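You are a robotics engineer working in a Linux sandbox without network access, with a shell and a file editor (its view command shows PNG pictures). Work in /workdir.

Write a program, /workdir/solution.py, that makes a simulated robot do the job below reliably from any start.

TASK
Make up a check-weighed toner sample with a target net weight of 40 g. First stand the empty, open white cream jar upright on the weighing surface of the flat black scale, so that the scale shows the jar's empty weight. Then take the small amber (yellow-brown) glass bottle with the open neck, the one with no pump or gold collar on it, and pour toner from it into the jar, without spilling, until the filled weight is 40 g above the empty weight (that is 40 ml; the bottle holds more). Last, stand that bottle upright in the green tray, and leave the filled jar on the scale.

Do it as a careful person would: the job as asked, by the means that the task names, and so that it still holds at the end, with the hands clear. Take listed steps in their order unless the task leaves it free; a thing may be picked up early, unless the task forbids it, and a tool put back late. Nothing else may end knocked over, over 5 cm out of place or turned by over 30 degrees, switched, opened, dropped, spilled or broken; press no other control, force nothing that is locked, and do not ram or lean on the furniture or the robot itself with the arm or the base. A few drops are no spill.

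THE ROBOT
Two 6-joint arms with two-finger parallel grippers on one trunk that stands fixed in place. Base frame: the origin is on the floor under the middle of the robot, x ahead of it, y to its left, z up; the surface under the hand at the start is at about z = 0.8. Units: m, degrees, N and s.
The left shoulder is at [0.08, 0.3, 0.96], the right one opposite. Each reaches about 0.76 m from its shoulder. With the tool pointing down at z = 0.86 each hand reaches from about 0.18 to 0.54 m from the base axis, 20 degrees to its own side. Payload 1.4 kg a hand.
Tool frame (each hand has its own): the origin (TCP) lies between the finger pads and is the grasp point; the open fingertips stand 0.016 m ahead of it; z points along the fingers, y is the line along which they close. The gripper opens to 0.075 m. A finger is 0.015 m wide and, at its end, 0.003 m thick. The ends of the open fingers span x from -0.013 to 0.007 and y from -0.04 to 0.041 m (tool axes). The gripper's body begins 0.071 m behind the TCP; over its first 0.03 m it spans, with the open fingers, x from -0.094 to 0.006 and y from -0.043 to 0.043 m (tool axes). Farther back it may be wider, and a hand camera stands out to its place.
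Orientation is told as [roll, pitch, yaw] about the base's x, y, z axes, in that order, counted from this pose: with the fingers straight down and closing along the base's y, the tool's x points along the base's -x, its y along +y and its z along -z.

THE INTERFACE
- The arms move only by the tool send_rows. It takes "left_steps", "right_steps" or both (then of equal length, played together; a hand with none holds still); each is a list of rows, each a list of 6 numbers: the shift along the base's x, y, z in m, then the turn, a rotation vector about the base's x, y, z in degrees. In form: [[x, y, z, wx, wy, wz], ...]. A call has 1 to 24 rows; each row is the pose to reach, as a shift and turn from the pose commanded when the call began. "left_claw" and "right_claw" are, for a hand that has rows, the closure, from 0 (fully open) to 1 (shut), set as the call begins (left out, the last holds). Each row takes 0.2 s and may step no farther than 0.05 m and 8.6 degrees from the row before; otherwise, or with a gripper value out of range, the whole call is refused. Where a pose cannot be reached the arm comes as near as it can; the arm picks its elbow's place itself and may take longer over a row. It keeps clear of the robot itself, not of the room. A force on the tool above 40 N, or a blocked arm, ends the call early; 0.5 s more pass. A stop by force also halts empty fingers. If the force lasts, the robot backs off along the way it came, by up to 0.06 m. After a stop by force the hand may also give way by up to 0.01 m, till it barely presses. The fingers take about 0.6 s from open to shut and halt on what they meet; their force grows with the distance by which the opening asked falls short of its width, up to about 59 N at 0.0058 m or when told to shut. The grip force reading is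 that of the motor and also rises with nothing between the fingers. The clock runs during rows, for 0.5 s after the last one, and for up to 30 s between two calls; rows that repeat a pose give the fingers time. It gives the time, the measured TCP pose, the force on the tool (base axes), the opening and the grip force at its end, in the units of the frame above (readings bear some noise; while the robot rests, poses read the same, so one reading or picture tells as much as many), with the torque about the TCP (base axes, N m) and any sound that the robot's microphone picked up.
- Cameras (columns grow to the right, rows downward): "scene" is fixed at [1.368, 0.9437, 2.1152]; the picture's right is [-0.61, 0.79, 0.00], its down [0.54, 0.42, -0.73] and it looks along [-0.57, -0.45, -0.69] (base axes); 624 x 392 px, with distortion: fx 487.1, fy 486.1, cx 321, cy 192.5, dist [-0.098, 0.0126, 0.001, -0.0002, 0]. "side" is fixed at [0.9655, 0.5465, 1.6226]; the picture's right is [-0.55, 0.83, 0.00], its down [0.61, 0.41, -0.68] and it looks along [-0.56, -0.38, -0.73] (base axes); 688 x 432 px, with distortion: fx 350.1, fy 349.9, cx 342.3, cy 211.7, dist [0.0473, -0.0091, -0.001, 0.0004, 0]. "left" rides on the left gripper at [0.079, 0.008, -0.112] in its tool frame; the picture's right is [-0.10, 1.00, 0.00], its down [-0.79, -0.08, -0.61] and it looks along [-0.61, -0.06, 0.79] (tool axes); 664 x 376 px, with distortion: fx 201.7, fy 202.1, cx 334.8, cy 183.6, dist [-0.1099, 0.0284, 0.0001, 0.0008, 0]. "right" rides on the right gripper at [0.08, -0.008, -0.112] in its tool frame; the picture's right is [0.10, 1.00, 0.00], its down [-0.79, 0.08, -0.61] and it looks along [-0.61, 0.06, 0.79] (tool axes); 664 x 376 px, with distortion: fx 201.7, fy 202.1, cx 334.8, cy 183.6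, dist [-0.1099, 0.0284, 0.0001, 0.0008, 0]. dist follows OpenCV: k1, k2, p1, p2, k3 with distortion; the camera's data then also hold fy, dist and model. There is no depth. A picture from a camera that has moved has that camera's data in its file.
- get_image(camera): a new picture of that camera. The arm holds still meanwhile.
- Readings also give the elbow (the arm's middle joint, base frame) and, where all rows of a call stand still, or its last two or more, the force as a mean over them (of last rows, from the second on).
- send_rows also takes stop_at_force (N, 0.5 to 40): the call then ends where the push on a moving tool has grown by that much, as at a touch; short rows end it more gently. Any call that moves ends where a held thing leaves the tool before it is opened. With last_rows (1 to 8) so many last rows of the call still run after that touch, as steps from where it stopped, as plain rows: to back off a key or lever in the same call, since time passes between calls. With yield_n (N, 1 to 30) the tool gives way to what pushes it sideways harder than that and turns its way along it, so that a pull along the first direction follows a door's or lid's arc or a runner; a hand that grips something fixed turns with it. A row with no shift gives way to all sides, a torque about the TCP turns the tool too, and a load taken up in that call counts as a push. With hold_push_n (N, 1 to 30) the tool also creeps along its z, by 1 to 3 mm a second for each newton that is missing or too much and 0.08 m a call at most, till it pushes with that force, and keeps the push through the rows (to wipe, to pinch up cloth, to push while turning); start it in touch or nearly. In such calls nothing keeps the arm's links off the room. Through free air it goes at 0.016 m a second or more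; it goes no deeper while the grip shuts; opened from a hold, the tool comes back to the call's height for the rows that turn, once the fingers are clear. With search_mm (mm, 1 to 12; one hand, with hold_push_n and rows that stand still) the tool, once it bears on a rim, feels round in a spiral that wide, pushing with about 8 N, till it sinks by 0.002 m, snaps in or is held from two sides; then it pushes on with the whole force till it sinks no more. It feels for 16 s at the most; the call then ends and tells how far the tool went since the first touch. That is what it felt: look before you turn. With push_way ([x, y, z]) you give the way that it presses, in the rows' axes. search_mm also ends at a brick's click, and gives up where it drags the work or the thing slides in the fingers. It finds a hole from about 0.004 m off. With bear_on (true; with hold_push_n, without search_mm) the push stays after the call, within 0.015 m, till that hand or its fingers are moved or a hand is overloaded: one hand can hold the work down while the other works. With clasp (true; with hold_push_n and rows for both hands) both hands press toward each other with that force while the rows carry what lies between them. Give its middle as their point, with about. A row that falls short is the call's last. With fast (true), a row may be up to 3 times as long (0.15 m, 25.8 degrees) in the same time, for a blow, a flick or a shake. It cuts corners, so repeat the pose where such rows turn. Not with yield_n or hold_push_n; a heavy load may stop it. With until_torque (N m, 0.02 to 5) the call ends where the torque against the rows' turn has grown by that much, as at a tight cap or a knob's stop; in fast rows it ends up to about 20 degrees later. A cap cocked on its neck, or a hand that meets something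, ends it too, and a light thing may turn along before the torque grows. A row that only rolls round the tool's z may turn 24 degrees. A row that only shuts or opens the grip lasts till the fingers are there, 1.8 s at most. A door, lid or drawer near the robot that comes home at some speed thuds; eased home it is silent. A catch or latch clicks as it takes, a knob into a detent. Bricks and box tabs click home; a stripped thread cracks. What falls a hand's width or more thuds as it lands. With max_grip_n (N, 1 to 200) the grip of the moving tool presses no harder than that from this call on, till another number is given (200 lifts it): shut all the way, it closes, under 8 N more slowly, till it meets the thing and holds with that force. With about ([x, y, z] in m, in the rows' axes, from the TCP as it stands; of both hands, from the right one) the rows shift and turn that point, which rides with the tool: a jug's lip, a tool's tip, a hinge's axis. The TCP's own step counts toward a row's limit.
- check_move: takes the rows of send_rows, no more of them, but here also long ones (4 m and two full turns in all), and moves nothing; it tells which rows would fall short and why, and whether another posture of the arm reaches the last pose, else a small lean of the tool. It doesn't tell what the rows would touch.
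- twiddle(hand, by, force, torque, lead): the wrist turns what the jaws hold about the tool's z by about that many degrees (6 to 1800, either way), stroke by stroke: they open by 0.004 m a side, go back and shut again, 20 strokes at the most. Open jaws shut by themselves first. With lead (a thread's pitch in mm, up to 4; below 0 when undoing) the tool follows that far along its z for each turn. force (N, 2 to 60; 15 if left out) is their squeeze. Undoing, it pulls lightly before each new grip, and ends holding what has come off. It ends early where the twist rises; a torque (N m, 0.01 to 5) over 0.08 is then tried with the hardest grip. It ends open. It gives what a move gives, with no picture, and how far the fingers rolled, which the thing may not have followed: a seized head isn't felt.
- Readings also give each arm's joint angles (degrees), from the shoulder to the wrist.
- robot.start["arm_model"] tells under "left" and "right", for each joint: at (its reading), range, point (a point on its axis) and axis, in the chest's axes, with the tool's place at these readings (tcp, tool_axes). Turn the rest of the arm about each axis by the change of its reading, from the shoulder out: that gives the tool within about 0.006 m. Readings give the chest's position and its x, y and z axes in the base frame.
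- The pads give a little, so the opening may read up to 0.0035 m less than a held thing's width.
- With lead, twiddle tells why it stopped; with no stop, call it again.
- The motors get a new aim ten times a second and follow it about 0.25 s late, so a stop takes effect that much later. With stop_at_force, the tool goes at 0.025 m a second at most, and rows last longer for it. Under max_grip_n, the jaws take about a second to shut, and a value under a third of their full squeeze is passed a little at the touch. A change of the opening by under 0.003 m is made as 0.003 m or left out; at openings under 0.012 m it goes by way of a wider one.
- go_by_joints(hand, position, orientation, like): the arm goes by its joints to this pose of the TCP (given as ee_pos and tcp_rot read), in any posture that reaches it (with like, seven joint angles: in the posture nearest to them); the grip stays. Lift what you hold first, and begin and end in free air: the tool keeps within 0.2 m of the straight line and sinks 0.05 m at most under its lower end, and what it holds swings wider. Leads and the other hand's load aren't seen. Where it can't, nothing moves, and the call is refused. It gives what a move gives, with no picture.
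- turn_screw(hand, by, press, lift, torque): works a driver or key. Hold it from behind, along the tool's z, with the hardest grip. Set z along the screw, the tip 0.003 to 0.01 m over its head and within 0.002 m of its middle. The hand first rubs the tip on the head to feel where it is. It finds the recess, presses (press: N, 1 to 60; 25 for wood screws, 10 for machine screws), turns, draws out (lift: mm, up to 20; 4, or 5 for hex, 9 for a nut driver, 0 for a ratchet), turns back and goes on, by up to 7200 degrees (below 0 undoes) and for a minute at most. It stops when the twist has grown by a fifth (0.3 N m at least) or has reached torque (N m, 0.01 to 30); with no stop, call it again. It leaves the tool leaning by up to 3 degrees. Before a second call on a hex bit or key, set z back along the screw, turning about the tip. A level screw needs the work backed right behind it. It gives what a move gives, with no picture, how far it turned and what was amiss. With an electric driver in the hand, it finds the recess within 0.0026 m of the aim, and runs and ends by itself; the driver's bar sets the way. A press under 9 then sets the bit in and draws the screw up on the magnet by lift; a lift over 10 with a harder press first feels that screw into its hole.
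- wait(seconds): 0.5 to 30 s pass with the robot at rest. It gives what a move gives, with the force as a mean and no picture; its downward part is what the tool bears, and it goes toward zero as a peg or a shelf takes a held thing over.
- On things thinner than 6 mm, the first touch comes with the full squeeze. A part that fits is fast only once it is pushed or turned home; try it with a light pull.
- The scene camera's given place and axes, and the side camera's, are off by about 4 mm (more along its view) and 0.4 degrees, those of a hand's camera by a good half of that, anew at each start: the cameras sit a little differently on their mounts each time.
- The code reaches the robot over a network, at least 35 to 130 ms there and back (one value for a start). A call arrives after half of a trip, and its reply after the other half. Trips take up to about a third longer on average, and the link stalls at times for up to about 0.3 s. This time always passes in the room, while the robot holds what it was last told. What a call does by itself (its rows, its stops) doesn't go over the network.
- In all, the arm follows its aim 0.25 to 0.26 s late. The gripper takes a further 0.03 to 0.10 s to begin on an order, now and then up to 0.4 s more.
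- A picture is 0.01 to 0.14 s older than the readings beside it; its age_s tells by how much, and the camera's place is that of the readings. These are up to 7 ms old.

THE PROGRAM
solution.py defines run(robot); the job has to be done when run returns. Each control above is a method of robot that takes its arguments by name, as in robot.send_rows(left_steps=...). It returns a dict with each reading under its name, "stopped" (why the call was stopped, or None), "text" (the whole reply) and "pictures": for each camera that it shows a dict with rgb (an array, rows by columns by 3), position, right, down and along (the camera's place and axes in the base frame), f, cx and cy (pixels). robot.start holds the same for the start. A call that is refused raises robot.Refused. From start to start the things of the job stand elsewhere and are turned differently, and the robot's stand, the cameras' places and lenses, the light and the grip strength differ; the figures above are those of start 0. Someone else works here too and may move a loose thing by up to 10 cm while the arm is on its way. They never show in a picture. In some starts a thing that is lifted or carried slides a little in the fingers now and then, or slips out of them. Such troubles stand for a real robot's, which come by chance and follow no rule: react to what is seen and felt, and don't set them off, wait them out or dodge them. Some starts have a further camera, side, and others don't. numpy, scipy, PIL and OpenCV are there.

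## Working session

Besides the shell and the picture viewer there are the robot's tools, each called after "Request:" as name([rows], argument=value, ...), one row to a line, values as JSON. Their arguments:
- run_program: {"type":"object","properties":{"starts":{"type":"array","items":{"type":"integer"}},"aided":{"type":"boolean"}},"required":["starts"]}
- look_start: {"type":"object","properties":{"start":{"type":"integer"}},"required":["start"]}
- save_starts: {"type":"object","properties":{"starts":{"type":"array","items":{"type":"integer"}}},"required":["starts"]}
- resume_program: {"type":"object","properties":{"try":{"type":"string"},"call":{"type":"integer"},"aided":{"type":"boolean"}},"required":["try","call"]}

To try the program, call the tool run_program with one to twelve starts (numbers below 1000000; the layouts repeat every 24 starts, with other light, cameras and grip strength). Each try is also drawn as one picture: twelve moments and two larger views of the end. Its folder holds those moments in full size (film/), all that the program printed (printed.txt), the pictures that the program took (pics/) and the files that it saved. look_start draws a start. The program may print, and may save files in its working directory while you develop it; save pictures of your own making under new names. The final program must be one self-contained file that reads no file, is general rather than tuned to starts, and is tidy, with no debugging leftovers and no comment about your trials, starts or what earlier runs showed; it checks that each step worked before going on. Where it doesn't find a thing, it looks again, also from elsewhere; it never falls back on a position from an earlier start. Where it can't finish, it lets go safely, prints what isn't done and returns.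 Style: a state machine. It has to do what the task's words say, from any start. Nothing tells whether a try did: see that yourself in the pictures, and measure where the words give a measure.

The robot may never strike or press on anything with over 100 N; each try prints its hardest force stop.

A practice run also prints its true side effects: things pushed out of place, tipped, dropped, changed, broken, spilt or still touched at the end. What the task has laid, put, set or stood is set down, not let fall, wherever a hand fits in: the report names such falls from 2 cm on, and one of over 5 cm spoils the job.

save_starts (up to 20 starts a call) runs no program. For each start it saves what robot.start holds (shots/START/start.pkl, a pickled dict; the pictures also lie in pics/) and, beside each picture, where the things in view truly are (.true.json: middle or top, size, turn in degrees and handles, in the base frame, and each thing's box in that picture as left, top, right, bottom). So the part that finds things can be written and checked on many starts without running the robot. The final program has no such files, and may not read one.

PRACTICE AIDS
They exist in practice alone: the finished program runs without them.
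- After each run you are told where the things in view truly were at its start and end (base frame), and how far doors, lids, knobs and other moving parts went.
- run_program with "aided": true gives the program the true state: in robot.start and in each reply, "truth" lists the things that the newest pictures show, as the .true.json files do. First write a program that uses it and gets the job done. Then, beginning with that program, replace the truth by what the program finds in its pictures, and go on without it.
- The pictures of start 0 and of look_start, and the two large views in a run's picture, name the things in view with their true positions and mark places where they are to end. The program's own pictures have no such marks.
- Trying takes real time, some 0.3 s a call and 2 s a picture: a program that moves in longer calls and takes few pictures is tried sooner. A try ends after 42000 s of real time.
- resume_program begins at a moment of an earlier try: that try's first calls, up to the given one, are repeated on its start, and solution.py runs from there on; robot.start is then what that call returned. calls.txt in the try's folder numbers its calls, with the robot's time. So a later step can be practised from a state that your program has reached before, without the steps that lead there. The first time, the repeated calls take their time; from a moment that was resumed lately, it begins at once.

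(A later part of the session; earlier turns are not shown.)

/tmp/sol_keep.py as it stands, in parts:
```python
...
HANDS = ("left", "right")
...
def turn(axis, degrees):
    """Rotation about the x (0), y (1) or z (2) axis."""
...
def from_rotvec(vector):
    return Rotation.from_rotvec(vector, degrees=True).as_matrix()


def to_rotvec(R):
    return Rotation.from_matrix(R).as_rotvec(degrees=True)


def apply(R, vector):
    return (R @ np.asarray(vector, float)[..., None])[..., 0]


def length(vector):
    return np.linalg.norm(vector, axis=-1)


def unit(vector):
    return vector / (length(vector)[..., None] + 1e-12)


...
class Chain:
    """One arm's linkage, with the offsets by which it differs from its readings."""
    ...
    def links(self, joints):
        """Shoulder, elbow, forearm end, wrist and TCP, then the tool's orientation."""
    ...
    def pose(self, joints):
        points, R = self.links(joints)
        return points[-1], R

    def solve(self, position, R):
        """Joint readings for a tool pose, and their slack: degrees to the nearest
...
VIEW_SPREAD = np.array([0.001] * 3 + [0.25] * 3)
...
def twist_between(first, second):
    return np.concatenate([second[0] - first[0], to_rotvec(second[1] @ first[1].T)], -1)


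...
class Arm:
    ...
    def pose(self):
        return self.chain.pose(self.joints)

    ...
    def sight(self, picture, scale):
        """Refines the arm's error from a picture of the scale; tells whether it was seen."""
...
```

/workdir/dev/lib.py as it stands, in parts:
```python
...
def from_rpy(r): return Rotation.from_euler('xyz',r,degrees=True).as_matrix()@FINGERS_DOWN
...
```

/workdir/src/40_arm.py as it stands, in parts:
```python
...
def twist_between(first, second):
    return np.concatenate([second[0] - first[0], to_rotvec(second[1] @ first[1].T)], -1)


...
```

```bash
cd /workdir && cat src/70_bench.py src/80_job.py
```

```text
# ----------------------------------------------------------------------------
# The robot at its bench: what it knows of the things there, and its basic skills
# ----------------------------------------------------------------------------

class Bench:
    def __init__(self, robot):
        self.robot, self.reading = robot, dict(robot.start)
        self.arms = [Arm(robot, self.reading, hand) for hand in HANDS]
        self.camera_errors = {name: np.zeros(6) for name in robot.start["pictures"] if name not in HANDS}
        self.things, self.last_seen = {}, {}
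        self.clutter = np.zeros(MAP.shape[:2], np.float32)

    def other(self, arm):
        return self.arms[1 - self.arms.index(arm)]

    def holder(self, kind):
        return next((arm for arm in self.arms if isinstance(arm.grip, kind)), None)

    def room(self, arm, without=None, other_postures=None):
        """The room round an arm, with the other arm where it is or in the given postures."""
        other = self.other(arm)
        postures = np.reshape(other.joints if other_postures is None else other_postures, (-1, 6))
        things = [thing for kind, thing in self.things.items() if kind is not without]
        return Room(things, self.clutter, other.spheres(postures, other.grip).reshape(-1, 4))

    def wait(self, seconds):
        self.reading.update(self.robot.wait(seconds=seconds))
        for arm in self.arms:
            arm.check_grip()

    # Moving

    def move(self, arm, goal, pace=1.0):
        for waypoints in itertools.islice(routes(arm, self.room(arm), goal), 6):
            if arm.can_follow(waypoints):
                return arm.follow(waypoints, pace, lead=USUAL_LEAD)
        arm.tried.append(goal)
        raise Blocked(f"the {arm.hand} arm found no clear route")

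    def rise(self, arm, height):
        plan = plan_rise(arm, self.room(arm), height).needed_for("rise")
        arm.follow(plan.joints, 0.4, lead=np.where(USUAL_LEAD > 0, 2 * USUAL_LEAD, arm.lead))

    def park(self, arm):
        side = -arm.chain.sign
        goal = arm.nominal.solve(np.array([0.3, 0.52 * side, 1.0]), leaning(42.0 * side, 15.0))[0]
        if length(goal - arm.goal) > 1.0:
            self.move(arm, goal)

    # Looking

    def look(self, arm):
        picture = arm.snap().placed(*arm.camera_pose(arm.joints))
        own = arm.spheres(arm.joints, arm.grip)[7:-3]
        picture.blockers = np.r_[own, self.room(arm).spheres]
        return picture

    def overview(self):
        pictures = {}
        for name, error in self.camera_errors.items():
            picture = Picture(self.robot.get_image(camera=name)["pictures"][name]).nudged(error)
            picture.blockers = np.vstack([arm.spheres(arm.joints, arm.grip) for arm in self.arms])
            pictures[name] = picture
        return pictures

    def views(self, arms, target, distance, elevation, count, judge=None, other_postures=None):
        """Brings one of the arms to one view of a place after another, for as long as asked."""
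        used, arms = [], list(arms)
        for _ in range(count):
            apart = [] if len(arms) > 1 else other_postures
            plans = [plan_view(arm, self.room(arm, None, apart), target, distance, elevation, used, judge)
                     for arm in arms]
            plan = min(plans, key=lambda plan: plan.cost)
            if plan.cost == np.inf:
                return
            plan.needed_for('view')  #DEV
            try:
                if len(arms) > 1:
                    self.park(self.other(plan.arm))
                self.move(plan.arm, plan.joints[0])
            except Blocked:
                continue
            yield plan.arm
            used.append(unit(target - plan.arm.camera_pose(plan.arm.joints)[0]))

    def track(self, kind, *arms):
        """Measures anew where a thing is, with the first of the arms' cameras that shows it."""
        for arm in arms:
            thing = refit(self.look(arm), self.things[kind])
            if thing:
                self.things[kind] = thing
                return thing
        self.lose(kind)

    def lose(self, kind):
        self.last_seen[kind] = self.things.pop(kind).foot
        raise Trouble(f"the {kind.NAME} is not seen where it was")

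    def read(self, arms):
        grams = (read_display(self.look(arm), self.things[Scale]) for arm in arms)
        return next((value for value in grams if value is not None), None)

    def weigh(self, arms, count):
        """The mean of some readings in a row that agree and have stopped rising, or None."""
        grams = []
        for _ in range(count + 8):
            self.wait(0.5)
            grams.append(self.read(arms))
            last = [value for value in grams if value is not None][-count:]
            if len(last) == count and np.ptp(last) <= 1 + count // 4 and last[-1] <= max(last[:-1]):
                return float(np.mean(last))
            if grams[-2:] == [None, None]:
                break
        return None

    # Taking up and setting down

    def pick(self, arm, kind, lean):
        self.park(self.other(arm))
        plan = plan_pick(arm, self.room(arm, kind), self.things[kind], lean).needed_for(f"take the {kind.NAME}")
        planned, R = self.things[kind], leaning(plan.heading, lean)
        self.move(arm, plan.joints[0])
        for back in (0.065, 0.04, 0.0):
            thing = self.track(kind, arm)
            if length(thing.foot - planned.foot) > 0.025:
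                raise Trouble(f"the {kind.NAME} has moved")
            arm.reach(thing.foot + kind.GRIP_HEIGHT * UP - back * R[:, 2], R, 0.35)
            arm.settle()
        grip = kind(self.track(kind, arm).foot, turn(2, plan.heading)).seen_from(*arm.pose)
        off_centre = grip.at(kind.GRIP_HEIGHT * UP)
        log('  off centre', off_centre)  #DEV
        if length(off_centre) > 0.012:
            raise Trouble(f"the {kind.NAME} is not between the fingers")
        arm.work_fingers(1.0, max_grip_n=kind.GRIP_FORCE)
        self.wait(0.5)
        if not -0.006 < arm.gap - 2 * kind.RADIUS < 0.003:
            arm.tried.append(plan.joints[0])
            raise Trouble(f"the fingers did not close on the {kind.NAME}'s body")
        arm.grip = grip.slid(0.0, -off_centre[1])
        self.last_seen[kind] = self.things.pop(kind).foot
        self.rise(arm, 0.06)

    def put(self, arm, plan):
        kind, upright = type(arm.grip), turn(2, plan.heading)
        arm.settle(0.005)
        arm.follow(plan.joints[1:-1], 0.3)
        arm.settle()
        for depth in np.arange(HOVER - 0.005, -0.03, -0.004):
            arm.reach(*arm.grip.tool_for(plan.spot + depth * UP, upright), 0.2)
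            height = arm.held.foot[2] - plan.spot[2]
            if depth < min(height - 0.01, -0.006):
                break
        else:
            raise Trouble(f"the {kind.NAME} did not come to stand")
        arm.reach(*arm.grip.tool_for(plan.spot + (height - 0.004) * UP, upright), 0.2)
        self.things[kind] = kind(at_height(arm.held.foot, plan.spot[2]))
        arm.let_go()
        self.rise(arm, 0.065)


# ----------------------------------------------------------------------------
# The job, as a state machine
# ----------------------------------------------------------------------------

NET_WEIGHT = 40.0
GRAMS_PER_DEGREE = 2.0
SIGHTINGS = 6
TRIES = 5


class Job:
    """Each state does one step, checks it, and returns the next state. A step that has not
    worked raises Trouble, which leads to `recover` or, in the end, to `give_up`."""

    def __init__(self, robot):
        self.bench = Bench(robot)
        self.arms, self.things = self.bench.arms, self.bench.things
        self.empty_weight = None
        self.net_weight = 0.0
        self.poured = False

    def run(self):
        state, failures = self.clear_view, collections.Counter()
        while state:
            log('STATE', state.__name__, self.bench.reading['t'])  #DEV
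            try:
                state = state()
            except (Trouble, self.bench.robot.Refused) as trouble:
                print(f"{state.__name__}: {trouble}")
                log('TROUBLE', trouble)  #DEV
                failures[state.__name__] += 1
                state = self.recover if failures[state.__name__] < TRIES else self.give_up

    def stands_on(self, kind, base):
        return kind in self.things and base in self.things and self.things[base].carries(self.things[kind])

    def next_step(self):
        if Scale not in self.things:
            return self.find_scale
        if any(len(arm.sightings) < SIGHTINGS for arm in self.arms):
            return self.calibrate
        if any(kind not in self.things and not self.bench.holder(kind) for kind in (Tray, Bottle, Jar)):
            return self.find_things
        if self.bench.holder(Jar):
            return self.place_jar
        if not self.stands_on(Jar, Scale):
            return self.put_aside if self.bench.holder(Bottle) else self.pick_jar
        if self.empty_weight is None:
            return self.weigh_empty
        if self.bench.holder(Bottle):
            return self.place_bottle if self.poured else self.pour
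        if not (self.poured and self.stands_on(Bottle, Tray)):
            return self.pick_bottle
        return self.finish

    # Getting to know the bench

    def clear_view(self):
        for arm in self.arms:
            arm.let_go()
            self.bench.rise(arm, 0.1)
            self.bench.park(arm)
        return self.find_scale

    def find_scale(self):
        self.bench.find(Scale)
        return self.next_step()

    def calibrate(self):
        """Each arm learns its own errors from unlike views of the scale."""
        scale = self.things[Scale]
        for arm in self.arms:
            def sameness(joints):
                return sum(np.exp(-(length(joints - seen[0]) / 60.0) ** 2) for seen in arm.sightings)

            if len(arm.sightings) >= SIGHTINGS:
                continue
            for _ in self.bench.views([arm], scale.foot, 0.25, 75.0, 2 * SIGHTINGS, sameness):
                arm.sight(self.bench.look(arm), scale)
                if len(arm.sightings) >= SIGHTINGS:
                    break
            if len(arm.sightings) < SIGHTINGS or arm.misfit > 40.0:
                arm.forget()
                self.bench.lose(Scale)
            self.bench.park(arm)
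        return self.next_step()

    def find_things(self):
        for kind in (Tray, Bottle, Jar):
            if kind not in self.things and not self.bench.holder(kind):
                self.bench.find(kind)
        self.bench.map_clutter()
        return self.next_step()

    # The jar

    def pick_jar(self):
        def cost(choice):
            arm, lean = choice
            room = self.bench.room(arm, Jar, [])
            put = plan_put(arm, room, ideal_grip(Jar, lean), *self.things[Scale].spots())
            return plan_pick(arm, room, self.things[Jar], lean).cost + min(put.cost, 8.0) + abs(lean - 30) / 80

        arm, lean = min(itertools.product(self.arms, (15.0, 30.0, 40.0, 50.0, 56.0)), key=cost)
        self.bench.pick(arm, Jar, lean)
        return self.place_jar

    def place_jar(self):
        return self.place(Jar, Scale)

    def place(self, kind, base):
        arm = self.bench.holder(kind)
        self.bench.park(self.bench.other(arm))
        self.bench.confirm(base)
        plan = plan_put(arm, self.bench.room(arm), arm.grip, *self.things[base].spots())
        if plan.cost == np.inf:
            return self.put_aside
        plan.needed_for('put')  #DEV
        self.bench.move(arm, plan.joints[0], 0.6)
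        self.bench.confirm(base)
        self.bench.put(arm, plan)
        self.bench.track(kind, arm)
        return self.next_step()

    def weigh_empty(self):
        for reader in self.bench.views(self.arms, self.things[Scale].display.foot, 0.17, 70.0, 6):
            weight = self.bench.weigh([reader], 5)
            if weight is not None:
                break
        else:
            raise Trouble("the display could not be read")
        if weight < 5:
            self.bench.lose(Jar)
        self.empty_weight = weight
        print(f"The empty jar weighs {weight:.0f} g.")
        return self.next_step()

    # The bottle

    def pick_bottle(self):
        def cost(choice):
            arm, lean = choice
            room, grip = self.bench.room(arm, Bottle, []), ideal_grip(Bottle, lean)
            pour = 0.0 if self.poured else plan_pour(arm, room, grip, self.things[Jar]).cost
            put = plan_put(arm, room, grip, *self.things[Tray].spots()).cost
            return plan_pick(arm, room, self.things[Bottle], lean).cost + min(pour, 12.0) + min(put, 4.0)

        arm, lean = min(itertools.product(self.arms, (56.0, 50.0, 44.0, 60.0)), key=cost)
        self.bench.pick(arm, Bottle, lean)
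        return self.next_step()

    def pour(self):
        arm, jar = self.bench.holder(Bottle), self.things[Jar]
        helper = self.bench.other(arm)
        self.bench.park(helper)
        plan = plan_pour(arm, self.bench.room(arm), arm.grip, jar)
        if plan.cost == np.inf:
            return self.put_aside
        plan.needed_for(f'pour {plan.way}')  #DEV
        self.bench.move(arm, plan.joints[0], 0.6)
        self.bench.confirm(Scale)
        arm.sight(self.bench.look(arm), self.things[Scale])
        display = self.things[Scale].display.foot
        for _ in self.bench.views([helper], display, 0.18, 70.0, 5, other_postures=plan.joints):
            if self.bench.read([helper]) is not None:
                break
        jar = self.bench.track(Jar, helper, arm)
        pouring = Pouring(arm, jar, plan.way)
        try:
            self.dose(pouring, [helper, arm])
        finally:
            if arm.grip:
                pouring.end()
        self.poured = True
        return self.place_bottle

    def dose(self, pouring, readers):
        """Tilts further in steps that shrink as the weight comes near."""
        step = 0.0
        while self.net_weight < NET_WEIGHT - 0.6:
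            if pouring.tilt >= (POUR_TILTS[-1] + 6.0 if self.net_weight > 2.0 else 90.0):
                raise Trouble("no more toner comes")
            pouring.tilt_to(pouring.tilt + step)
            expected = self.net_weight + step * GRAMS_PER_DEGREE
            weight = self.bench.weigh(readers, 2 if expected < NET_WEIGHT - 8.0 else 3)
            if weight is None:
                raise Trouble("the display could not be read")
            self.net_weight = weight - self.empty_weight
            log('  POUR', round(pouring.tilt, 1), round(float(pouring.arm.held.tilt), 1), round(self.net_weight, 1), self.bench.reading['t'])  #DEV
            step = np.clip(0.75 * (NET_WEIGHT - self.net_weight) / GRAMS_PER_DEGREE, 0.6, 9.0)

    def place_bottle(self):
        return self.place(Bottle, Tray)

    # Detours and the end

    def put_aside(self):
        """Stands what is held on the bench, where the other hand can take it."""
        arm = self.bench.holder(Vessel)
        self.bench.put_aside(arm)
        return self.next_step()

    def recover(self):
        for arm in self.arms:
            if not arm.grip:
                arm.let_go()
            if arm.pose[0][2] < TABLE + 0.09:
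                self.bench.rise(arm, 0.06)
        for arm in self.arms:
            if not arm.grip:
                self.bench.park(arm)
        return self.next_step()

    def finish(self):
        for arm in self.arms:
            self.bench.park(arm)
        print(f"Done: {self.net_weight:.0f} g of toner are in the jar on the scale, and the bottle stands in the tray.")

    def give_up(self):
        print("Not done.")


class Pouring:
    """The bottle tilting about its lip, over the jar."""

    def __init__(self, arm, jar, way):
        self.arm, self.jar, self.way, self.tilt = arm, jar, way, POUR_TILTS[0]

    def postures(self, tilts, rise=0.0):
        joints, slack = self.arm.chain.solve(*pouring_pose(self.arm.grip, self.jar, self.way, tilts, rise))
        if slack[0] < 0.2:
            raise Trouble("the bottle cannot be tilted that far")
        return joints[slack >= 0.2]

    def tilt_to(self, tilt):
        lead = self.arm.lead + self.arm.miss * [0.6, 0.6, 0.6, 0.0, 0.0, 0.0]
        self.arm.follow(self.postures(np.array([tilt])), 0.5, lead)
        if tilt == self.tilt:
            self.arm.settle(0.003)
        self.tilt = tilt

    def end(self):
        self.arm.follow(self.postures(np.linspace(self.tilt, POUR_TILTS[0], 7), np.linspace(0, 0.015, 7)), 0.8)


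def run(robot):
    Job(robot).run()
```

```bash
cd /workdir && cat dev/build.sh dev/lib.py dev/log.py dev/aid.py dev/cheat.py dev/x1.py dev/sub.py; cat dev/cal10.py
```

```text
#!/bin/bash
# build.sh [extra dev files...]
cd /workdir; cat src/*.py dev/log.py dev/aid.py $(for f in "$@"; do echo dev/$f.py; done) > solution.py; python -m py_compile solution.py && rm -rf __pycache__
import glob,pickle,sys,json,os
import numpy as np
np.set_printoptions(precision=4,suppress=True,linewidth=200)
_src=''.join(open(f).read() for f in sorted(glob.glob('/workdir/src/*.py')))
exec(compile(_src,'solution_src','exec'),globals())
def from_rpy(r): return Rotation.from_euler('xyz',r,degrees=True).as_matrix()@FINGERS_DOWN
def hs(ims):
    h=max(i.shape[0] for i in ims);return np.hstack([np.pad(i,((0,h-i.shape[0]),(0,0),(0,0))) for i in ims])
def sheet(ims,cols,out):
    rows=[hs(ims[i:i+cols]) for i in range(0,len(ims),cols)];w=max(r.shape[1] for r in rows)
    cv2.imwrite(out,np.vstack([np.pad(r,((0,0),(0,w-r.shape[1]),(0,0))) for r in rows]))
def rect(pic,o,u,v,ur,vr,res,gamma=1.0,st=None):
    U,V=np.meshgrid(np.arange(*ur,res),np.arange(*vr,res))
    px=pic.project(o+U[...,None]*u+V[...,None]*v).astype(np.float32)
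    im=cv2.remap(pic.rgb,px,None,cv2.INTER_CUBIC)[:,:,::-1]
    im=(np.clip(im/255.,0,1)**gamma*255).astype(np.uint8).copy()
    if st:
        for a in np.arange(np.ceil(ur[0]/st)*st,ur[1],st):
            x=int(round((a-ur[0])/res));im[::4,min(x,im.shape[1]-1)]=(0,0,255);cv2.putText(im,str(int(round(a*1000))),(x+1,12),0,0.35,(0,0,255))
        for a in np.arange(np.ceil(vr[0]/st)*st,vr[1],st):
            x=int(round((a-vr[0])/res));im[min(x,im.shape[0]-1),::4]=(0,0,255);cv2.putText(im,str(int(round(a*1000))),(0,x-1),0,0.35,(0,0,255))
    return im
def kept(run):
    out=[]
    for fn in sorted(glob.glob(f'/workdir/runs/{run}/kept*.pkl'),key=lambda s:(len(s),s)):
        with open(fn,'rb') as f:
            while True:
                try:d=pickle.load(f)
                except EOFError:break
                out.append(d)
    return out
def topic(d):
    p=Picture(d|{'rgb':cv2.imdecode(d['img'],1)});p.blockers=d['blockers'];return p
VERBOSE=False
def log(*a):
    if VERBOSE:print(*a)
class Stub:
    def __init__(s,n=0): s.start=pickle.load(open(f'/workdir/shots/{n}/start.pkl','rb'))
    def get_image(s,camera): return s.start
def things_of(s):
    from layouts import layout
    L=layout(s)
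    return Scale(at_height(L['scale'],.8),turn(2,L['yaw'])),Jar(L['jar']),Bottle(L['bottle']),Tray(at_height(L['tray'],.8),turn(2,L['trayyaw']))
def overlay(p,outs,z=1,box=None,gamma=1.0):
    im=(255*(p.rgb[:,:,::-1]/255)**gamma).astype(np.uint8);o=np.zeros(2)
    if box is not None:
        c,w,h=box;im=cv2.getRectSubPix(im,(w,h),tuple(float(round(x)) for x in c));o=np.round(c)-[(w-1)/2,(h-1)/2]
    im=cv2.resize(im,None,fx=z,fy=z,interpolation=cv2.INTER_CUBIC)
    for pts,col in zip(outs,[(0,0,255),(0,255,0),(255,0,0)]):
        for q,v in zip(p.project(pts),p.shows(pts)):
            cv2.circle(im,tuple(int(round(x)) for x in np.clip((q-o+.5)*z-.5,-99,9999)),1,col if v else (0,255,255),-1)
    return im

# ---- dev logging ----
import pickle, time as _time
np.set_printoptions(precision=4,suppress=True,linewidth=200)
_LOG=open('log.txt','w');_PICS=[]
def log(*a):
    print(*a,file=_LOG);_LOG.flush()
def keep(tag,pic,**kw):
    d=dict(tag=tag,img=cv2.imencode('.png',pic.rgb.astype(np.uint8))[1],f=pic.focal[0],fy=pic.focal[1],cx=pic.centre[0],cy=pic.centre[1],dist=pic.dist,position=pic.position,right=pic.axes[:,0],down=pic.axes[:,1],along=pic.axes[:,2],blockers=pic.blockers,**kw)
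    _PICS.append(1)
    with open('kept%d.pkl'%(len(_PICS)//80),'ab') as f: pickle.dump(d,f)

# ---- dev: truth stands in for finding; pictures are kept ----
TRUTH={}
_run=run
def note_truth(r):
    tr=r.get('truth') or []
    if isinstance(tr,dict): tr=tr.get('things',[])
    TRUTH['last']=tr
    for t in tr:
        n=t['name']
        if n=='check scale':TRUTH[Scale]=Scale(at_height(t['centre'],.8),turn(2,t['yaw']))
        elif n=='green pass tray':TRUTH[Tray]=Tray(at_height(t['top'],.8),turn(2,t['yaw']))
        elif 'centre' in t and 'size' in t:
            kind={'cream jar':Jar,'perfume bottle':Bottle}.get(n)
            if kind is Jar and any(u['name']=='jar lid' and length(np.array(u['centre'][:2])-t['centre'][:2])<.01 for u in tr):kind=None
            if kind is Jar and Jar in TRUTH and length(TRUTH[Jar].foot[:2]-t['centre'][:2])>.13 and t['centre'][1]<TRUTH[Jar].foot[1]+.05:kind=None
            if kind is Bottle and abs(t['foot_top_z'][0]-.804)<.002 and not(Tray in TRUTH and length(TRUTH[Tray].foot[:2]-t['centre'][:2])<.15):kind=None
            if kind:
                TRUTH[kind]=kind(np.array(t['centre'])-kind.HEIGHT/2*UP);TRUTH[kind.NAME]=t
            else:TRUTH.setdefault('others',{})[tuple(np.round(t['centre'][:2],2))]=t
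        elif 'top' in t and 'tray' in n:TRUTH.setdefault('others',{})[n]=t
class Spy:
    def __init__(s,robot):s.r=robot;s.start=robot.start;s.Refused=robot.Refused;note_truth(robot.start)
    def __getattr__(s,n):return getattr(s.r,n)
    def get_image(s,**k):
        r=s.r.get_image(**k);note_truth(r);return r
import inspect
def caller():
    return '/'.join([f.function for f in inspect.stack(0)[2:7] if f.function in dir(Job)+dir(Bench) and f.function!='run'][::-1])
_look,_overview,_track,_read=Bench.look,Bench.overview,Bench.track,Bench.read
def truths():
    return dict(truth=TRUTH['last'],true={k.NAME:(v.foot,v.axes) for k,v in TRUTH.items() if isinstance(k,type)})
def look(s,arm):
    p=_look(s,arm);tag=caller()
    keep(tag,p,hand=arm.hand,joints=arm.joints,error=arm.error,mount=arm.mount,t=s.reading['t'],believed={k.NAME:(v.foot,v.axes) for k,v in s.things.items()},held=[(a.hand,a.grip.NAME,a.held.foot,a.held.axes,a.pose) for a in s.arms if a.grip],**truths())
    for a in s.arms:
        if a.grip and TRUTH.get(a.grip.NAME) in TRUTH['last']:
            t=TRUTH[a.grip.NAME];log('    held err',len(_PICS)-1,((t['centre']-a.held.at(a.grip.HEIGHT/2*UP))*1e3).round(),t['tilt'],round(float(a.held.tilt),1))
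    return p
def overview(s):
    ps=_overview(s)
    for n,p in ps.items():keep(caller(),p,hand=n,t=s.reading['t'],believed={k.NAME:(v.foot,v.axes) for k,v in s.things.items()},**truths())
    return ps
def track(s,kind,*arms):
    old=s.things[kind]
    try:th=_track(s,kind,*arms)
    except Trouble:
        if not CHEAT or length(TRUTH[kind].foot-old.foot)>.02:raise
        log('  CHEAT track',len(_PICS)-1);th=s.things[kind]=TRUTH[kind]
    if kind in TRUTH:log('    track err',len(_PICS)-1,((TRUTH[kind].foot-th.foot)*1e3).round(1))
    return th
def read(s,arms):
    v=_read(s,arms);log('    read',v,getattr(read_display,'note',''));return v
Bench.look,Bench.overview,Bench.track,Bench.read=look,overview,track,read
CHEAT=False
def run(robot):
    _run(Spy(robot))
CHEAT=True
def find(s,kind):
    s.overview()
    if kind not in TRUTH:
        for a in s.arms:s.look(a)
    if kind is Scale:
        for a in s.arms:s.look(a)
    else:
        for arm in s.views([a for a in s.arms if not a.grip],TRUTH[kind].foot+.03*UP,*((.3,50.) if kind is Tray else (.22,50.)),3):
            s.look(arm);break
    s.things[kind]=TRUTH[kind]
def map_clutter(s):
    d=np.full(MAP.shape[:2],1.0)
    for t in TRUTH.get('others',{}).values():
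        th=Thing(at_height(t.get('centre',t.get('top')),.8),turn(2,t['yaw']))
        d=np.minimum(d,block_distance(th.local(MAP),t['size'][:2],0.01,1.0))
    s.clutter=np.maximum(d,0).astype(np.float32)
def confirm(s,kind):
    for a in s.arms:
        if a.grip:s.look(a)
    s.overview()
    if length(TRUTH[kind].foot-s.things[kind].foot)>.01:s.lose(kind)
Bench.find,Bench.map_clutter,Bench.confirm=find,map_clutter,confirm
def calibrate(self):
    b=self.bench;scale=self.things[Scale]
    for arm in self.arms[:1]:
        seen=[]
        def shot(tag):keep(tag,_look(b,arm),hand=arm.hand,joints=arm.joints,error=arm.error,mount=arm.mount,held=[],**truths())
        for _ in b.views([arm], scale.foot, 0.25, 75.0, 12, lambda j:sum(np.exp(-(length(j-s)/60.)**2) for s in seen)):
            q=arm.goal.copy();seen.append(q);shot('arrive');b.wait(1.5);shot('wait')
            if len(seen)<=6:
                for s in(1,-1):
                    d=s*np.array([6,-5,5,-5,6,6.]);arm.follow([q+d]);arm.follow([q],.4);shot(f'from{s}')
        b.park(arm)
Job.calibrate=calibrate
def sub(f,*pairs):
    f='/workdir/src/'+f if not f.startswith('/') else f
    s=open(f).read()
    for a,b in pairs:
        assert s.count(a)==1,(f,s.count(a),a)
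        s=s.replace(a,b)
    open(f,'w').write(s)
def between(f,a,b,new):
    f='/workdir/src/'+f if not f.startswith('/') else f
    s=open(f).read();i=s.index(a);j=s.index(b,i+1) if b else len(s)
    open(f,'w').write(s[:i]+new+s[j:])
from lib import *
from scipy.optimize import least_squares
np.set_printoptions(precision=1)
S=[s for s in pickle.load(open('/tmp/sight6.pkl','rb')) if s['tag']=='wait' and s['sup']>.8][:-1]+pickle.load(open('/tmp/sight.pkl','rb'))['011_start6','left'][1:6]
S=[s for s in S if s['q'][4]>55];hand='left'
Q=np.array([s['q'] for s in S]);P=np.array([s['pose'][0] for s in S]);RR=np.array([s['pose'][1] for s in S]);mount=S[0]['mount']
W=np.array([np.linalg.cholesky(np.linalg.inv(np.linalg.inv(s['info'])+np.diag(VIEW_SPREAD**2))).T for s in S])
G={'pre':(3,.03),'link':(18,.02),'rot':(18,3),'affine':(9,.1),'linq':(18,.02),'gain':(6,5),'lin12':(6,.03),'ecc':(12,4),'cross':(36,4)}
def model(e,x):
    c=Chain(hand,e);q=Q
    if 'pre' in x:p,R=Chain(hand).pose(Q);q=Chain(hand).solve(p+x['pre'],R)[0]
    dq=(Q-Q.mean(0))/57;q=q+e[:6]
    if 'gain' in x:q=q+dq*x['gain']
    if 'cross' in x:q=q+dq@x['cross'].reshape(6,6)
    if 'ecc' in x:q=q+np.sin(2*dq)*x['ecc'][:6]+np.cos(2*dq)*x['ecc'][6:]
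    L=x.get('link',np.zeros(18)).reshape(6,3);T=x.get('rot',np.zeros(18)).reshape(6,3);p=c.base;R=np.eye(3)
    for i,(J,l) in enumerate([(turn(2,c.sign*q[:,0]),[.02,0,0]),(turn(1,q[:,1]),UPPER_ARM*UP),(turn(1,q[:,2]),FOREARM),(turn(1,q[:,3]),WRIST_LINK*UP),(turn(0,c.sign*(q[:,4]-90)),[0,0,0]),(turn(2,c.sign*q[:,5]),WRIST_TO_TCP)]):
        R=R@from_rotvec(T[i])@J;p=p+R@(l+L[i])
    if 'affine' in x:p=p+(p-p.mean(0))@x['affine'].reshape(3,3)
    if 'linq' in x:p=p+dq@x['linq'].reshape(6,3)
    if 'lin12' in x:p=p+dq[:,1:3]@x['lin12'].reshape(2,3)
    return p+R@(mount[0]+e[9:12]),R@from_rotvec(e[12:15])@mount[1]
base=np.r_[5,5,5,6,6,6,.04,.04,.04,.003,.003,.003,.3,.3,.3]
for names in [()]+[(k,) for k in G]+[('link','rot')]:
    sig=np.concatenate([base]+[np.full(*G[k]) for k in names])
    def un(z):
        z=z*sig;x={};i=15
        for k in names:x[k]=z[i:i+G[k][0]];i+=G[k][0]
        return z[:15],x
    r=least_squares(lambda z:np.r_[apply(W,twist_between(model(*un(z)),(P,RR))).ravel(),z],np.zeros(len(sig)));e,x=un(r.x)
    print(names,'chi',round((r.fun[:6*len(S)]**2).sum()),'evid',round(2*r.cost+np.linalg.slogdet(r.jac.T@r.jac)[1]),e[:6],e[6:12]*1e3,*[(v*(1e3 if G[k][1]<.5 else 1)).round(0 if G[k][1]<.5 else 1) for k,v in x.items() if len(v)<20])
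```

```bash
cd /workdir && sed -i 's/to_rotvec(second\[1\] @ first\[1\].T)\]/to_rotvec(second[1] @ first[1].swapaxes(-1, -2))]/' src/40_arm.py && ls /tmp/*.pkl; cd dev; cat cal3.py cal8.py; time python cal10.py
```

```text
/tmp/acc.pkl
/tmp/disp.pkl
/tmp/sight.pkl
/tmp/sight6.pkl
from lib import *
out={}
for run in sys.argv[1:]:
    for d in kept(run):
        if d['hand'] not in HANDS or 'scale' not in d['true'] or d['tag'].count('weigh/'):continue
        scale=Scale(*d['true']['scale']);p=topic(d);o=scale.outline(p.position)
        if length(p.position-scale.foot)>.45 or p.shows(o.points).mean()<.7:continue
        sig=np.array([.015]*3+[4]*3) if not d['error'].any() else np.array([.008]*3+[1.5]*3)
        f=fit_outline(lambda t:(p.nudged(t),o),sig)
        if f.support<.75:continue
        p=p.nudged(f.values);f=fit_outline(lambda t:(p.nudged(t),o),[.02]*3+[4]*3,search=False);p=p.nudged(f.values)
        out.setdefault((run,d['hand']),[]).append(dict(q=d['joints'],pose=(p.position,p.axes),info=f.information,mount=d['mount'],tag=d['tag'],held=[h[0] for h in d['held']]))
pickle.dump(out,open('/tmp/sight.pkl','wb'));print({k:len(v) for k,v in out.items()})
from lib import *
np.set_printoptions(precision=1)
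e=np.array([1.6,-0.2,-0.7,9.9,-0.4,1.8,.0323,.0109,-.0167,-.0048,0,-.0015]);out=[];ims=[]
for d in kept('013_start6'):
    if d['tag'][:4] not in('arri','wait','from'):continue
    c=Chain('left',e);t,R=c.pose(d['joints']);p=p0=topic(d).placed(t+R@(d['mount'][0]+e[9:]),R@d['mount'][1]);p.blockers=np.zeros((0,4))
    scale=Scale(*d['true']['scale']);o=scale.outline(p.position)
    f=fit_outline(lambda t:(p.nudged(t),o),[.01]*3+[2]*3);p=p.nudged(f.values)
    for _ in range(2):f=fit_outline(lambda t:(p.nudged(t),o),[.03]*3+[6]*3,search=False);p=p.nudged(f.values)
    tw=twist_between((p0.position,p0.axes),(p.position,p.axes));app=p0.position+p0.axes@((scale.foot-p.position)@p.axes)-scale.foot
    print(d['tag'].ljust(7),d['joints'].round(),tw*([1e3]*3+[1]*3),'apparent',app*1e3,round(f.support,2),round(f.visible,2))
    out.append(dict(q=d['joints'],pose=(p.position,p.axes),info=f.information,mount=d['mount'],tag=d['tag'],sup=f.support))
pickle.dump(out,open('/tmp/sight6.pkl','wb'))
() chi 432 evid 529 [ 2.7  0.7 -7.3 15.8 -0.2  2.9] [ 39.6  18.5 -34.8  -2.7  -0.3   1.3]
('pre',) chi 293 evid 428 [  3.    1.3 -10.   17.6   2.2   1.7] [-43.1 -74.   39.2  -3.7   1.3   4.1] [ 68. 105. -80.]
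('link',) chi 303 evid 435 [ 2.5  0.8 -1.6  9.9  0.   2.6] [  8.4   9.1 -37.7  -0.1   0.    0.1] [ -7.   7.  -9.   8.   7.   1. -34.   7.   9.  -3.   7. -18.  -3.  -4.   5.  -3.   2.   5.]
('rot',) chi 136 evid 275 [ 0.2 -0.6 -6.7 15.2 -1.8  1.8] [ 28.9  -9.  -52.9  -2.8   0.1   1.5] [ 1.  -0.7 -0.1 -4.3 -0.2 -1.1  1.9 -2.4  2.  -1.9  3.8  1.7  0.4  0.1  2.   0.4 -0.1 -0.5]
('affine',) chi 207 evid 332 [-0.2 -1.8 -2.2 12.9 -1.2  0.2] [ 25.9  -4.2 -27.   -3.8   2.3   5.8] [-122.   24.  -29.   15.   62.    3.  -80.  -62.  -14.]
('linq',) chi 65 evid 226 [ 0.2  3.3 -1.8  7.6 -1.   0.5] [14.9  8.3  4.2 -6.1  2.5 -1.2] [-8. -1. -7. 28.  7. 11. 41. 11. -0.  6.  4.  4. 19. 10. -1. -0. -4.  2.]
('gain',) chi 385 evid 509 [ 2.8  2.6 -4.4 11.1 -0.   2.8] [ 33.2  23.4 -12.1  -2.3   1.2  -1.4] [-2.7 -3.9 -2.5 -0.9 -0.7  0. ]
('lin12',) chi 188 evid 300 [ 0.8 -2.3  0.3 11.1 -0.9  1.2] [ 36.    3.2 -21.7  -2.6  -1.    3. ] [-0. 44.  3. 22. 32.  6.]
('ecc',) chi 328 evid 479 [-1.4  3.6 -4.3  5.6 -1.8  2.2] [20.4 24.1  5.6 -2.3  1.7  0.2] [-1.5 -2.8 -1.7  0.2 -0.3  0.1  3.6  2.1 -1.6  4.2  2.2 -0. ]
('cross',) chi 47 evid 280 [-1.4  2.9 -6.3 12.2 -1.9 -0.9] [ 10.6  -2.2 -17.1  -6.   -0.2   0.3]
('link', 'rot') chi 93 evid 259 [ 2.7  0.5 -2.   7.8 -1.2  1.6] [ 13.9  -2.8 -43.6  -0.    0.    0.1] [-10.   8. -11.   9.   9.   2. -30.   8.   9.  -0.   8. -19.   0.   2.   5.  -2.   0.   5.] [ 0.9 -1.7 -1.  -2.5  0.2 -1.  -0.1 -0.7  2.3 -3.3  1.9 -0.4  0.3  2.   1.5  0.3  0.2 -0.4]
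real	0m0.903s
user	0m1.223s
sys	0m0.048s
```

```bash
cd /workdir/dev && cat > t1.py <<'EOF'
from lib import *
np.set_printoptions(precision=1)
for n in (0,6,16,19,30,11):
    s=pickle.load(open(f'/workdir/shots/{n}/start.pkl','rb'))
    for h in HANDS:
        q=np.delete(s[f'{h}_joint angles'],2);c=Chain(h)
        p,R=c.pose(q)
        print(n,h,q,'ik',c.solve(np.array(s[f'{h}_ee_pos']),from_rpy(s[f'{h}_tcp_rot']))[0],'fk-read',(p-s[f'{h}_ee_pos'])*1e3,to_rotvec(R@from_rpy(s[f'{h}_tcp_rot']).T), s['chest position'])
print(s.keys()); print(s['arm_model']['left'])
EOF
python t1.py; head -20 ../runs/013_start6/calls.txt; ls ../runs/013_start6
```

```text
0 left [ 0.3 26.6 93.4 60.1 90.5 -0.3] ik [ 0.3 26.5 93.4 60.  90.5 -0.3] fk-read [-0.1 -0.1 -0.3] [0.  0.1 0. ] [0.0, -0.0001, 0.96]
0 right [-0.3 26.8 93.5 60.6 90.4 -0.2] ik [-0.3 26.9 93.5 60.7 90.4 -0.2] fk-read [0.2 0.  0.3] [ 0.  -0.1 -0. ] [0.0, -0.0001, 0.96]
6 left [  0.4   7.8 118.5  53.3  89.7  -0.2] ik [  0.4   7.8 118.5  53.3  89.7  -0.2] fk-read [ 0.2 -0.  -0. ] [ 0. -0.  0.] [0.0, -0.0001, 0.9602]
6 right [ 0.3 26.8 93.3 59.9 90.4 -0.3] ik [ 0.3 26.8 93.3 59.9 90.4 -0.2] fk-read [-0.  -0.1  0.1] [-0.   0.   0.1] [0.0, -0.0001, 0.9602]
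16 left [-0.3 26.7 93.3 59.8 90.3 -0.3] ik [-0.3 26.7 93.4 59.7 90.3 -0.3] fk-read [ 0.  -0.   0.5] [0. 0. 0.] [0.0002, -0.0001, 0.9597]
16 right [-0.2 26.8 93.2 59.5 89.4 -0.3] ik [-0.3 26.8 93.2 59.4 89.4 -0.3] fk-read [-0.1  0.4  0.3] [-0.  -0.   0.1] [0.0002, -0.0001, 0.9597]
19 left [-0.3 26.7 93.4 60.  90.5 -0.3] ik [-0.3 26.6 93.5 59.9 90.5 -0.3] fk-read [-0.2  0.1  0.1] [-0.   0.1  0. ] [0.0, -0.0001, 0.9601]
19 right [-0.3 26.9 93.4 60.5 90.4 -0.3] ik [-0.3 26.9 93.3 60.5 90.4 -0.3] fk-read [-0.1  0.1 -0.1] [ 0.  0. -0.] [0.0, -0.0001, 0.9601]
30 left [  0.3   7.7 118.5  53.3  90.3  -0.3] ik [  0.2   7.7 118.5  53.4  90.3  -0.4] fk-read [ 0.4 -0.3 -0. ] [ 0.  -0.1  0. ] [-0.0001, 0.0001, 0.96]
30 right [ 0.3 26.8 93.3 59.9 90.4 -0.3] ik [ 0.3 26.8 93.4 59.9 90.4 -0.3] fk-read [ 0.2 -0.1 -0. ] [-0.  0. -0.] [-0.0001, 0.0001, 0.96]
11 left [ 0.1 26.7 93.3 59.9 90.4 -0.2] ik [ 0.1 26.7 93.3 60.  90.4 -0.2] fk-read [ 0.5  0.  -0.1] [-0.  -0.1  0. ] [0.0002, 0.0002, 0.9599]
11 right [-0.3 26.8 93.4 59.8 90.4 -0.3] ik [-0.3 26.8 93.4 59.7 90.4 -0.3] fk-read [-0.5  0.2 -0.1] [ 0.   0.1 -0. ] [0.0002, 0.0002, 0.9599]
dict_keys(['stopped', 'text', 't', 'left_ee_pos', 'left_tcp_rot', 'left_force', 'left_moment', 'left_finger_gap', 'left_gripper_force', 'left_joint angles', 'left_elbow', 'right_ee_pos', 'right_tcp_rot', 'right_force', 'right_moment', 'right_finger_gap', 'right_gripper_force', 'right_joint angles', 'right_elbow', 'chest position', 'chest axes', 'pictures', 'arm_model'])
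{'at': [0.11, 26.67, 0.0, 93.34, 59.95, 90.42, -0.21], 'range': [[-148.0, 173.0], [-88.0, 118.0], [0.0, 0.0], [2.0, 175.0], [-88.0, 88.0], [2.0, 178.0], [-118.0, 118.0]], 'point': [[0.06, 0.3, -0.0409], [0.08, 0.2999, 0.0], [0.08, 0.2999, 0.0], [0.1985, 0.2997, 0.2359], [0.4406, 0.2992, 0.1653], [0.4802, 0.2992, 0.0914], [0.4407, 0.2995, 0.056]], 'axis': [[0.0, 0.0, -1.0], [0.0019, 1.0, 0.0], [0.0, 0.0, 0.0], [0.0019, 1.0, 0.0], [0.0019, 1.0, 0.0], [1.0, -0.0019, 0.0007], [-0.0007, -0.0073, 1.0]], 'slides': [False, False, False, False, False, False, False], 'tcp': [0.3968, 0.3007, -0.075], 'tool_axes': [[-1.0, 0.0055, -0.0007], [0.0055, 1.0, 0.0073], [0.0007, 0.0073, -1.0]]}
1 0.1 s get_image
2 0.2 s get_image
3 2.8 s send_rows
4 2.9 s check_move
5 5.3 s send_rows
6 7.9 s send_rows
7 8.0 s check_move
8 10.3 s send_rows
9 10.4 s get_image
10 10.5 s get_image
11 10.7 s get_image
12 10.8 s get_image
13 10.9 s check_move
14 15.9 s send_rows
15 16.0 s get_image
16 18.1 s wait
17 18.1 s get_image
18 19.4 s send_rows
19 21.2 s send_rows
20 21.3 s get_image
calls.txt
film
film.png
kept0.pkl
log.txt
pics
printed.txt
solution.py
```

```bash
cd /workdir/dev && cat > cal11.py <<'EOF'
from lib import *
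from scipy.optimize import least_squares
np.set_printoptions(precision=1)
S=[s for s in pickle.load(open('/tmp/sight6.pkl','rb')) if s['tag']=='wait' and s['sup']>.8][:-1]+pickle.load(open('/tmp/sight.pkl','rb'))['011_start6','left'][1:6]
hand='left'
Q=np.array([s['q'] for s in S]);P=np.array([s['pose'][0] for s in S]);RR=np.array([s['pose'][1] for s in S]);mount=S[0]['mount']
p,R=Chain(hand).pose(Q)
Rt=RR@mount[1].T;pt=P-Rt@mount[0]
for i in np.argsort(Q[:,0]):
    A=turn(2,-Q[i,0]);C=np.sqrt(np.diag(np.linalg.inv(S[i]['info'])))
    print(Q[i].round(),(p[i]*1e3).round(),'err',(pt[i]-p[i])*1e3,'armframe',(pt[i]-p[i])@A*1e3,'rot',to_rotvec(Rt[i]@R[i].T)@A,'sd',C*([1e3]*3+[1]*3))
EOF
python cal11.py
```

```text
[ 21.  12. 108.  15.  70. -18.] [469.  93. 957.] err [  6.3  11.3 -24.6] armframe [  1.8  12.8 -24.6] rot [-0.9  8.9  0.4] sd [3.7 3.  2.6 0.5 0.3 0.6]
[ 21.  34.  74.  32.  59. -90.] [577.  46. 980.] err [-14.3   6.2 -29.1] armframe [-15.6   0.5 -29.1] rot [-0.5  8.5  1.2] sd [9.  2.4 2.7 0.5 0.8 1.2]
[ 26.  56.  32.  48.  63. -86.] [626. -19. 998.] err [-28.6   5.5 -32.3] armframe [-28.1  -7.7 -32.3] rot [-1.   8.9 -0.1] sd [6.7 2.2 2.4 0.5 0.9 0.9]
[ 28.  49.  44.  34.  64. -86.] [ 625.  -37. 1032.] err [-19.8   4.5 -37.4] armframe [-19.6  -5.3 -37.4] rot [-1.   9.  -0.5] sd [6.7 2.4 2.5 0.5 0.9 0.8]
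[28. 46. 53. 36. 64. 36.] [533. -60. 989.] err [ -9.7   9.2 -23.2] armframe [-12.9   3.6 -23.2] rot [-0.8  9.4 -0.8] sd [1.7 1.9 1.8 0.3 0.4 0.3]
[ 38.  42.  50.  57.  92. -55.] [514.  -0. 986.] err [ -9.9  17.4 -22.1] armframe [-18.6   7.6 -22.1] rot [-1.6  8.6 -0.2] sd [2.6 2.9 1.9 0.5 0.4 0.3]
[ 38.  42.  50.  57.  92. -55.] [514.  -1. 986.] err [ -9.6  17.7 -21.4] armframe [-18.4   8.  -21.4] rot [-1.6  8.6 -0.3] sd [2.6 2.9 1.9 0.5 0.4 0.3]
[ 39.  45.  46.  64. 107.  91.] [499. -45. 986.] err [ -8.1  21.2 -20.4] armframe [-19.6  11.5 -20.4] rot [-1.1  9.1 -0.2] sd [1.4 1.7 2.6 0.4 0.5 0.3]
[ 40.  32.  75.  36. 103.  16.] [479. -14. 957.] err [ 11.6  23.8 -23.9] armframe [ -6.3  25.7 -23.9] rot [-1.   8.8  0.3] sd [1.7 2.7 2.1 0.3 0.4 0.5]
[ 40.  41.  52.  54. 108.  91.] [ 508.  -60. 1000.] err [ -0.5  22.4 -26.2] armframe [-14.7  16.8 -26.2] rot [-1.1  9.3 -0.1] sd [1.5 1.7 2.7 0.4 0.5 0.3]
[ 41.  28.  79.  27. 104.  15.] [486. -29. 986.] err [ 14.4  22.9 -29.4] armframe [ -4.   26.7 -29.4] rot [-0.9  8.8  0.2] sd [1.5 2.5 2.  0.3 0.3 0.4]
[ 44.  50.  44.  34. 119.  86.] [ 563. -128. 1026.] err [ -0.4  16.9 -36.9] armframe [-12.1  11.9 -36.9] rot [-0.9  8.9 -0.8] sd [1.1 1.7 1.  0.5 0.3 0.2]
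[ 47.  -4. 120.  19. 112.  80.] [359.   7. 992.] err [ 22.   22.6 -38.2] armframe [ -1.7  31.6 -38.2] rot [-0.9  8.   0.7] sd [2.9 4.6 5.7 0.4 0.6 0.7]
[ 51.  53.  38.  60. 132. 111.] [ 501. -114.  985.] err [  0.4  24.7 -26.6] armframe [-18.9  15.9 -26.6] rot [-1.3  8.7 -0.3] sd [0.9 1.6 1.2 0.5 0.3 0.2]
```

```bash
cd /workdir/dev && cat >> cal11.py <<'EOF'
W=np.array([np.linalg.cholesky(np.linalg.inv(np.linalg.inv(s['info'])+np.diag(VIEW_SPREAD**2))).T for s in S])
q0=np.array([0.4,7.8,118.5,53.3,89.7,-0.2]);p0,R0=Chain(hand).pose(q0)
sig=np.r_[.5,.5,.5,6,6,6,.003,.003,.003,.3,.3,.3,np.ones(len(Q))]
def model(x):
    e=np.r_[x[:6],0,0,0];c=Chain(hand,e);sh=p0-c.pose(q0)[0]
    p,R=c.pose(Q);p=p+(x[12:,None]+.7)*sh
    return p+R@(mount[0]+x[6:9]),R@from_rotvec(x[9:12])@mount[1]
r=least_squares(lambda z:np.r_[apply(W,twist_between(model(z*sig),(P,RR))).ravel(),z],np.zeros(len(sig)));x=r.x*sig
print('chi',(r.fun[:6*len(S)]**2).sum(),x[:6],x[6:9]*1e3)
for i in np.argsort(x[12:]):print(round(x[12+i]+.7,2),Q[i].round(),round(length(Q[i]-q0)),round(length((Q[i]-q0)[:3])),round(length(p[i]-p0),3),round(length(to_rotvec(R[i]@R0.T))))
EOF
python cal11.py | tail -15
```

```text
chi 35.69139690233562 [ 0.1  0.5  1.   7.6 -1.   0.7] [-3.   0.7 -0.7]
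0.04 [ 26.  56.  32.  48.  63. -86.] 136 102 0.464 128
0.17 [ 28.  49.  44.  34.  64. -86.] 127 89 0.485 133
0.36 [28. 46. 53. 36. 64. 36.] 94 81 0.436 50
0.48 [ 38.  42.  50.  57.  92. -55.] 102 85 0.377 96
0.48 [ 38.  42.  50.  57.  92. -55.] 102 85 0.377 96
0.48 [ 44.  50.  44.  34. 119.  86.] 134 96 0.517 79
0.49 [ 39.  45.  46.  64. 107.  91.] 130 90 0.406 64
0.56 [ 51.  53.  38.  60. 132. 111.] 159 105 0.467 85
0.6 [ 21.  34.  74.  32.  59. -90.] 112 56 0.382 128
0.66 [ 40.  41.  52.  54. 108.  91.] 126 84 0.427 67
1.01 [ 21.  12. 108.  15.  70. -18.] 53 24 0.271 67
1.02 [ 40.  32.  75.  36. 103.  16.] 69 64 0.364 43
1.04 [ 41.  28.  79.  27. 104.  15.] 69 60 0.386 51
1.14 [ 47.  -4. 120.  19. 112.  80.] 102 48 0.315 63
```

```bash
cd /workdir/dev && cat > cal12.py <<'EOF'
from lib import *
from scipy.optimize import least_squares
np.set_printoptions(precision=2)
S=[s for s in pickle.load(open('/tmp/sight6.pkl','rb')) if s['tag']=='wait' and s['sup']>.8][:-1]+pickle.load(open('/tmp/sight.pkl','rb'))['011_start6','left'][1:6]
hand='left'
Q=np.array([s['q'] for s in S]);P=np.array([s['pose'][0] for s in S]);RR=np.array([s['pose'][1] for s in S]);mount=S[0]['mount']
W=np.array([np.linalg.cholesky(np.linalg.inv(np.linalg.inv(s['info'])+np.diag(VIEW_SPREAD**2))).T for s in S])
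q0=np.array([0.4,7.8,118.5,53.3,89.7,-0.2]);N=Chain(hand);p0,R0=N.pose(q0);pr,Rr=N.pose(Q)
def jac(Q):
    J=np.stack([twist_between(N.pose(Q),N.pose(Q+1e-3*e))/np.radians(1e-3) for e in np.eye(6)],-1);J[...,3:,:]=np.radians(J[...,3:,:]);return J
pts,_=N.links(Q);radial=unit(pts[2]-pts[0]);span=length(pts[2]-pts[0])
def dls(x,sh):
    J=jac(Q+x[:6]);J[:,3:]*=np.exp(x[13])*.3;lam=.05*np.exp(x[12])
    dq=apply(J.swapaxes(1,2)@np.linalg.inv(J@J.swapaxes(1,2)+lam**2*np.eye(6)),np.r_[sh,0,0,0])
    return N.pose(Q+x[:6]+np.degrees(dq))
def rad(x,sh):
    p,R=N.pose(Q+x[:6]);return p+sh-(.5-x[12:,None])*radial*(radial@sh)[:,None],R
def fade(feature,mid,wid):
    def f(x,sh):
        p,R=N.pose(Q+x[:6]);return p+sh*np.clip(.5-(feature-mid-x[12]*wid)/(wid*np.exp(x[13])),0,1)[:,None],R
    return f
def radfade(x,sh):
    p,R=N.pose(Q+x[:6]);k=np.clip(.5+(span-.48-.05*x[12])/(.06*np.exp(x[13])),0,1);return p+sh-k[:,None]*radial*(radial@sh)[:,None],R
for name,fn,n in [('dls',dls,2),('rad',rad,len(Q)),('radfade',radfade,2),('span',fade(span,.48,.06),2),('tcp',fade(length(pr-pts[0]),.55,.1),2),('start',fade(length(pr-p0),.42,.1),2)]:
    sig=np.r_[.5,.5,.5,6,6,6,.003,.003,.003,.3,.3,.3,np.ones(n)]
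    def model(x):
        p,R=fn(x,p0-N.pose(q0+x[:6])[0])
        return p+R@(mount[0]+x[6:9]),R@from_rotvec(x[9:12])@mount[1]
    r=least_squares(lambda z:np.r_[apply(W,twist_between(model(z*sig),(P,RR))).ravel(),z],np.zeros(len(sig)));x=r.x*sig
    print(name,'chi',round((r.fun[:6*len(S)]**2).sum(),1),round(2*r.cost,1),x[:6],x[6:9]*1e3,x[12:] if n<3 else '')
    if n>2:
        for i in np.argsort(span):print('   ',round(span[i],3),round(x[12+i]+.5,2),Q[i].round())
EOF
python cal12.py
```

```text
dls chi 430.6 457.2 [ 1.74 -0.2  -0.71  9.83 -0.48  1.95] [-5.02  0.97 -0.85] [-0.01  1.82]
rad chi 291.6 341.1 [ 2.23 -1.29  0.18 10.01 -0.4   2.1 ] [-3.2   4.29  1.61] 
    0.311 3.02 [ 47.  -4. 120.  19. 112.  80.]
    0.353 1.18 [ 21.  12. 108.  15.  70. -18.]
    0.435 1.23 [ 41.  28.  79.  27. 104.  15.]
    0.445 1.25 [ 40.  32.  75.  36. 103.  16.]
    0.447 0.56 [ 21.  34.  74.  32.  59. -90.]
    0.487 0.66 [28. 46. 53. 36. 64. 36.]
    0.488 1.16 [ 40.  41.  52.  54. 108.  91.]
    0.49 0.19 [ 38.  42.  50.  57.  92. -55.]
    0.49 0.16 [ 38.  42.  50.  57.  92. -55.]
    0.496 0.97 [ 39.  45.  46.  64. 107.  91.]
    0.498 0.02 [ 28.  49.  44.  34.  64. -86.]
    0.498 0.68 [ 44.  50.  44.  34. 119.  86.]
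    0.504 0.82 [ 51.  53.  38.  60. 132. 111.]
    0.51 -0.09 [ 26.  56.  32.  48.  63. -86.]
radfade chi 392.1 417.7 [ 1.91 -0.9  -0.28  9.96 -0.31  2.24] [-3.82  0.66  0.85] [ 0.15 -0.15]
span chi 149.4 165.4 [ 0.05 -0.17  1.58  7.79 -1.19  0.88] [-3.64 -1.54  1.96] [0.12 0.61]
tcp chi 304.3 314.9 [-0.65  0.43  0.43  7.75 -1.2   0.35] [-4.09 -0.25  5.2 ] [-0.16  0.45]
start chi 371.1 379.8 [-0.08  0.06  0.47  8.67 -1.18  0.76] [-3.95 -0.3   3.53] [0.17 1.09]
```

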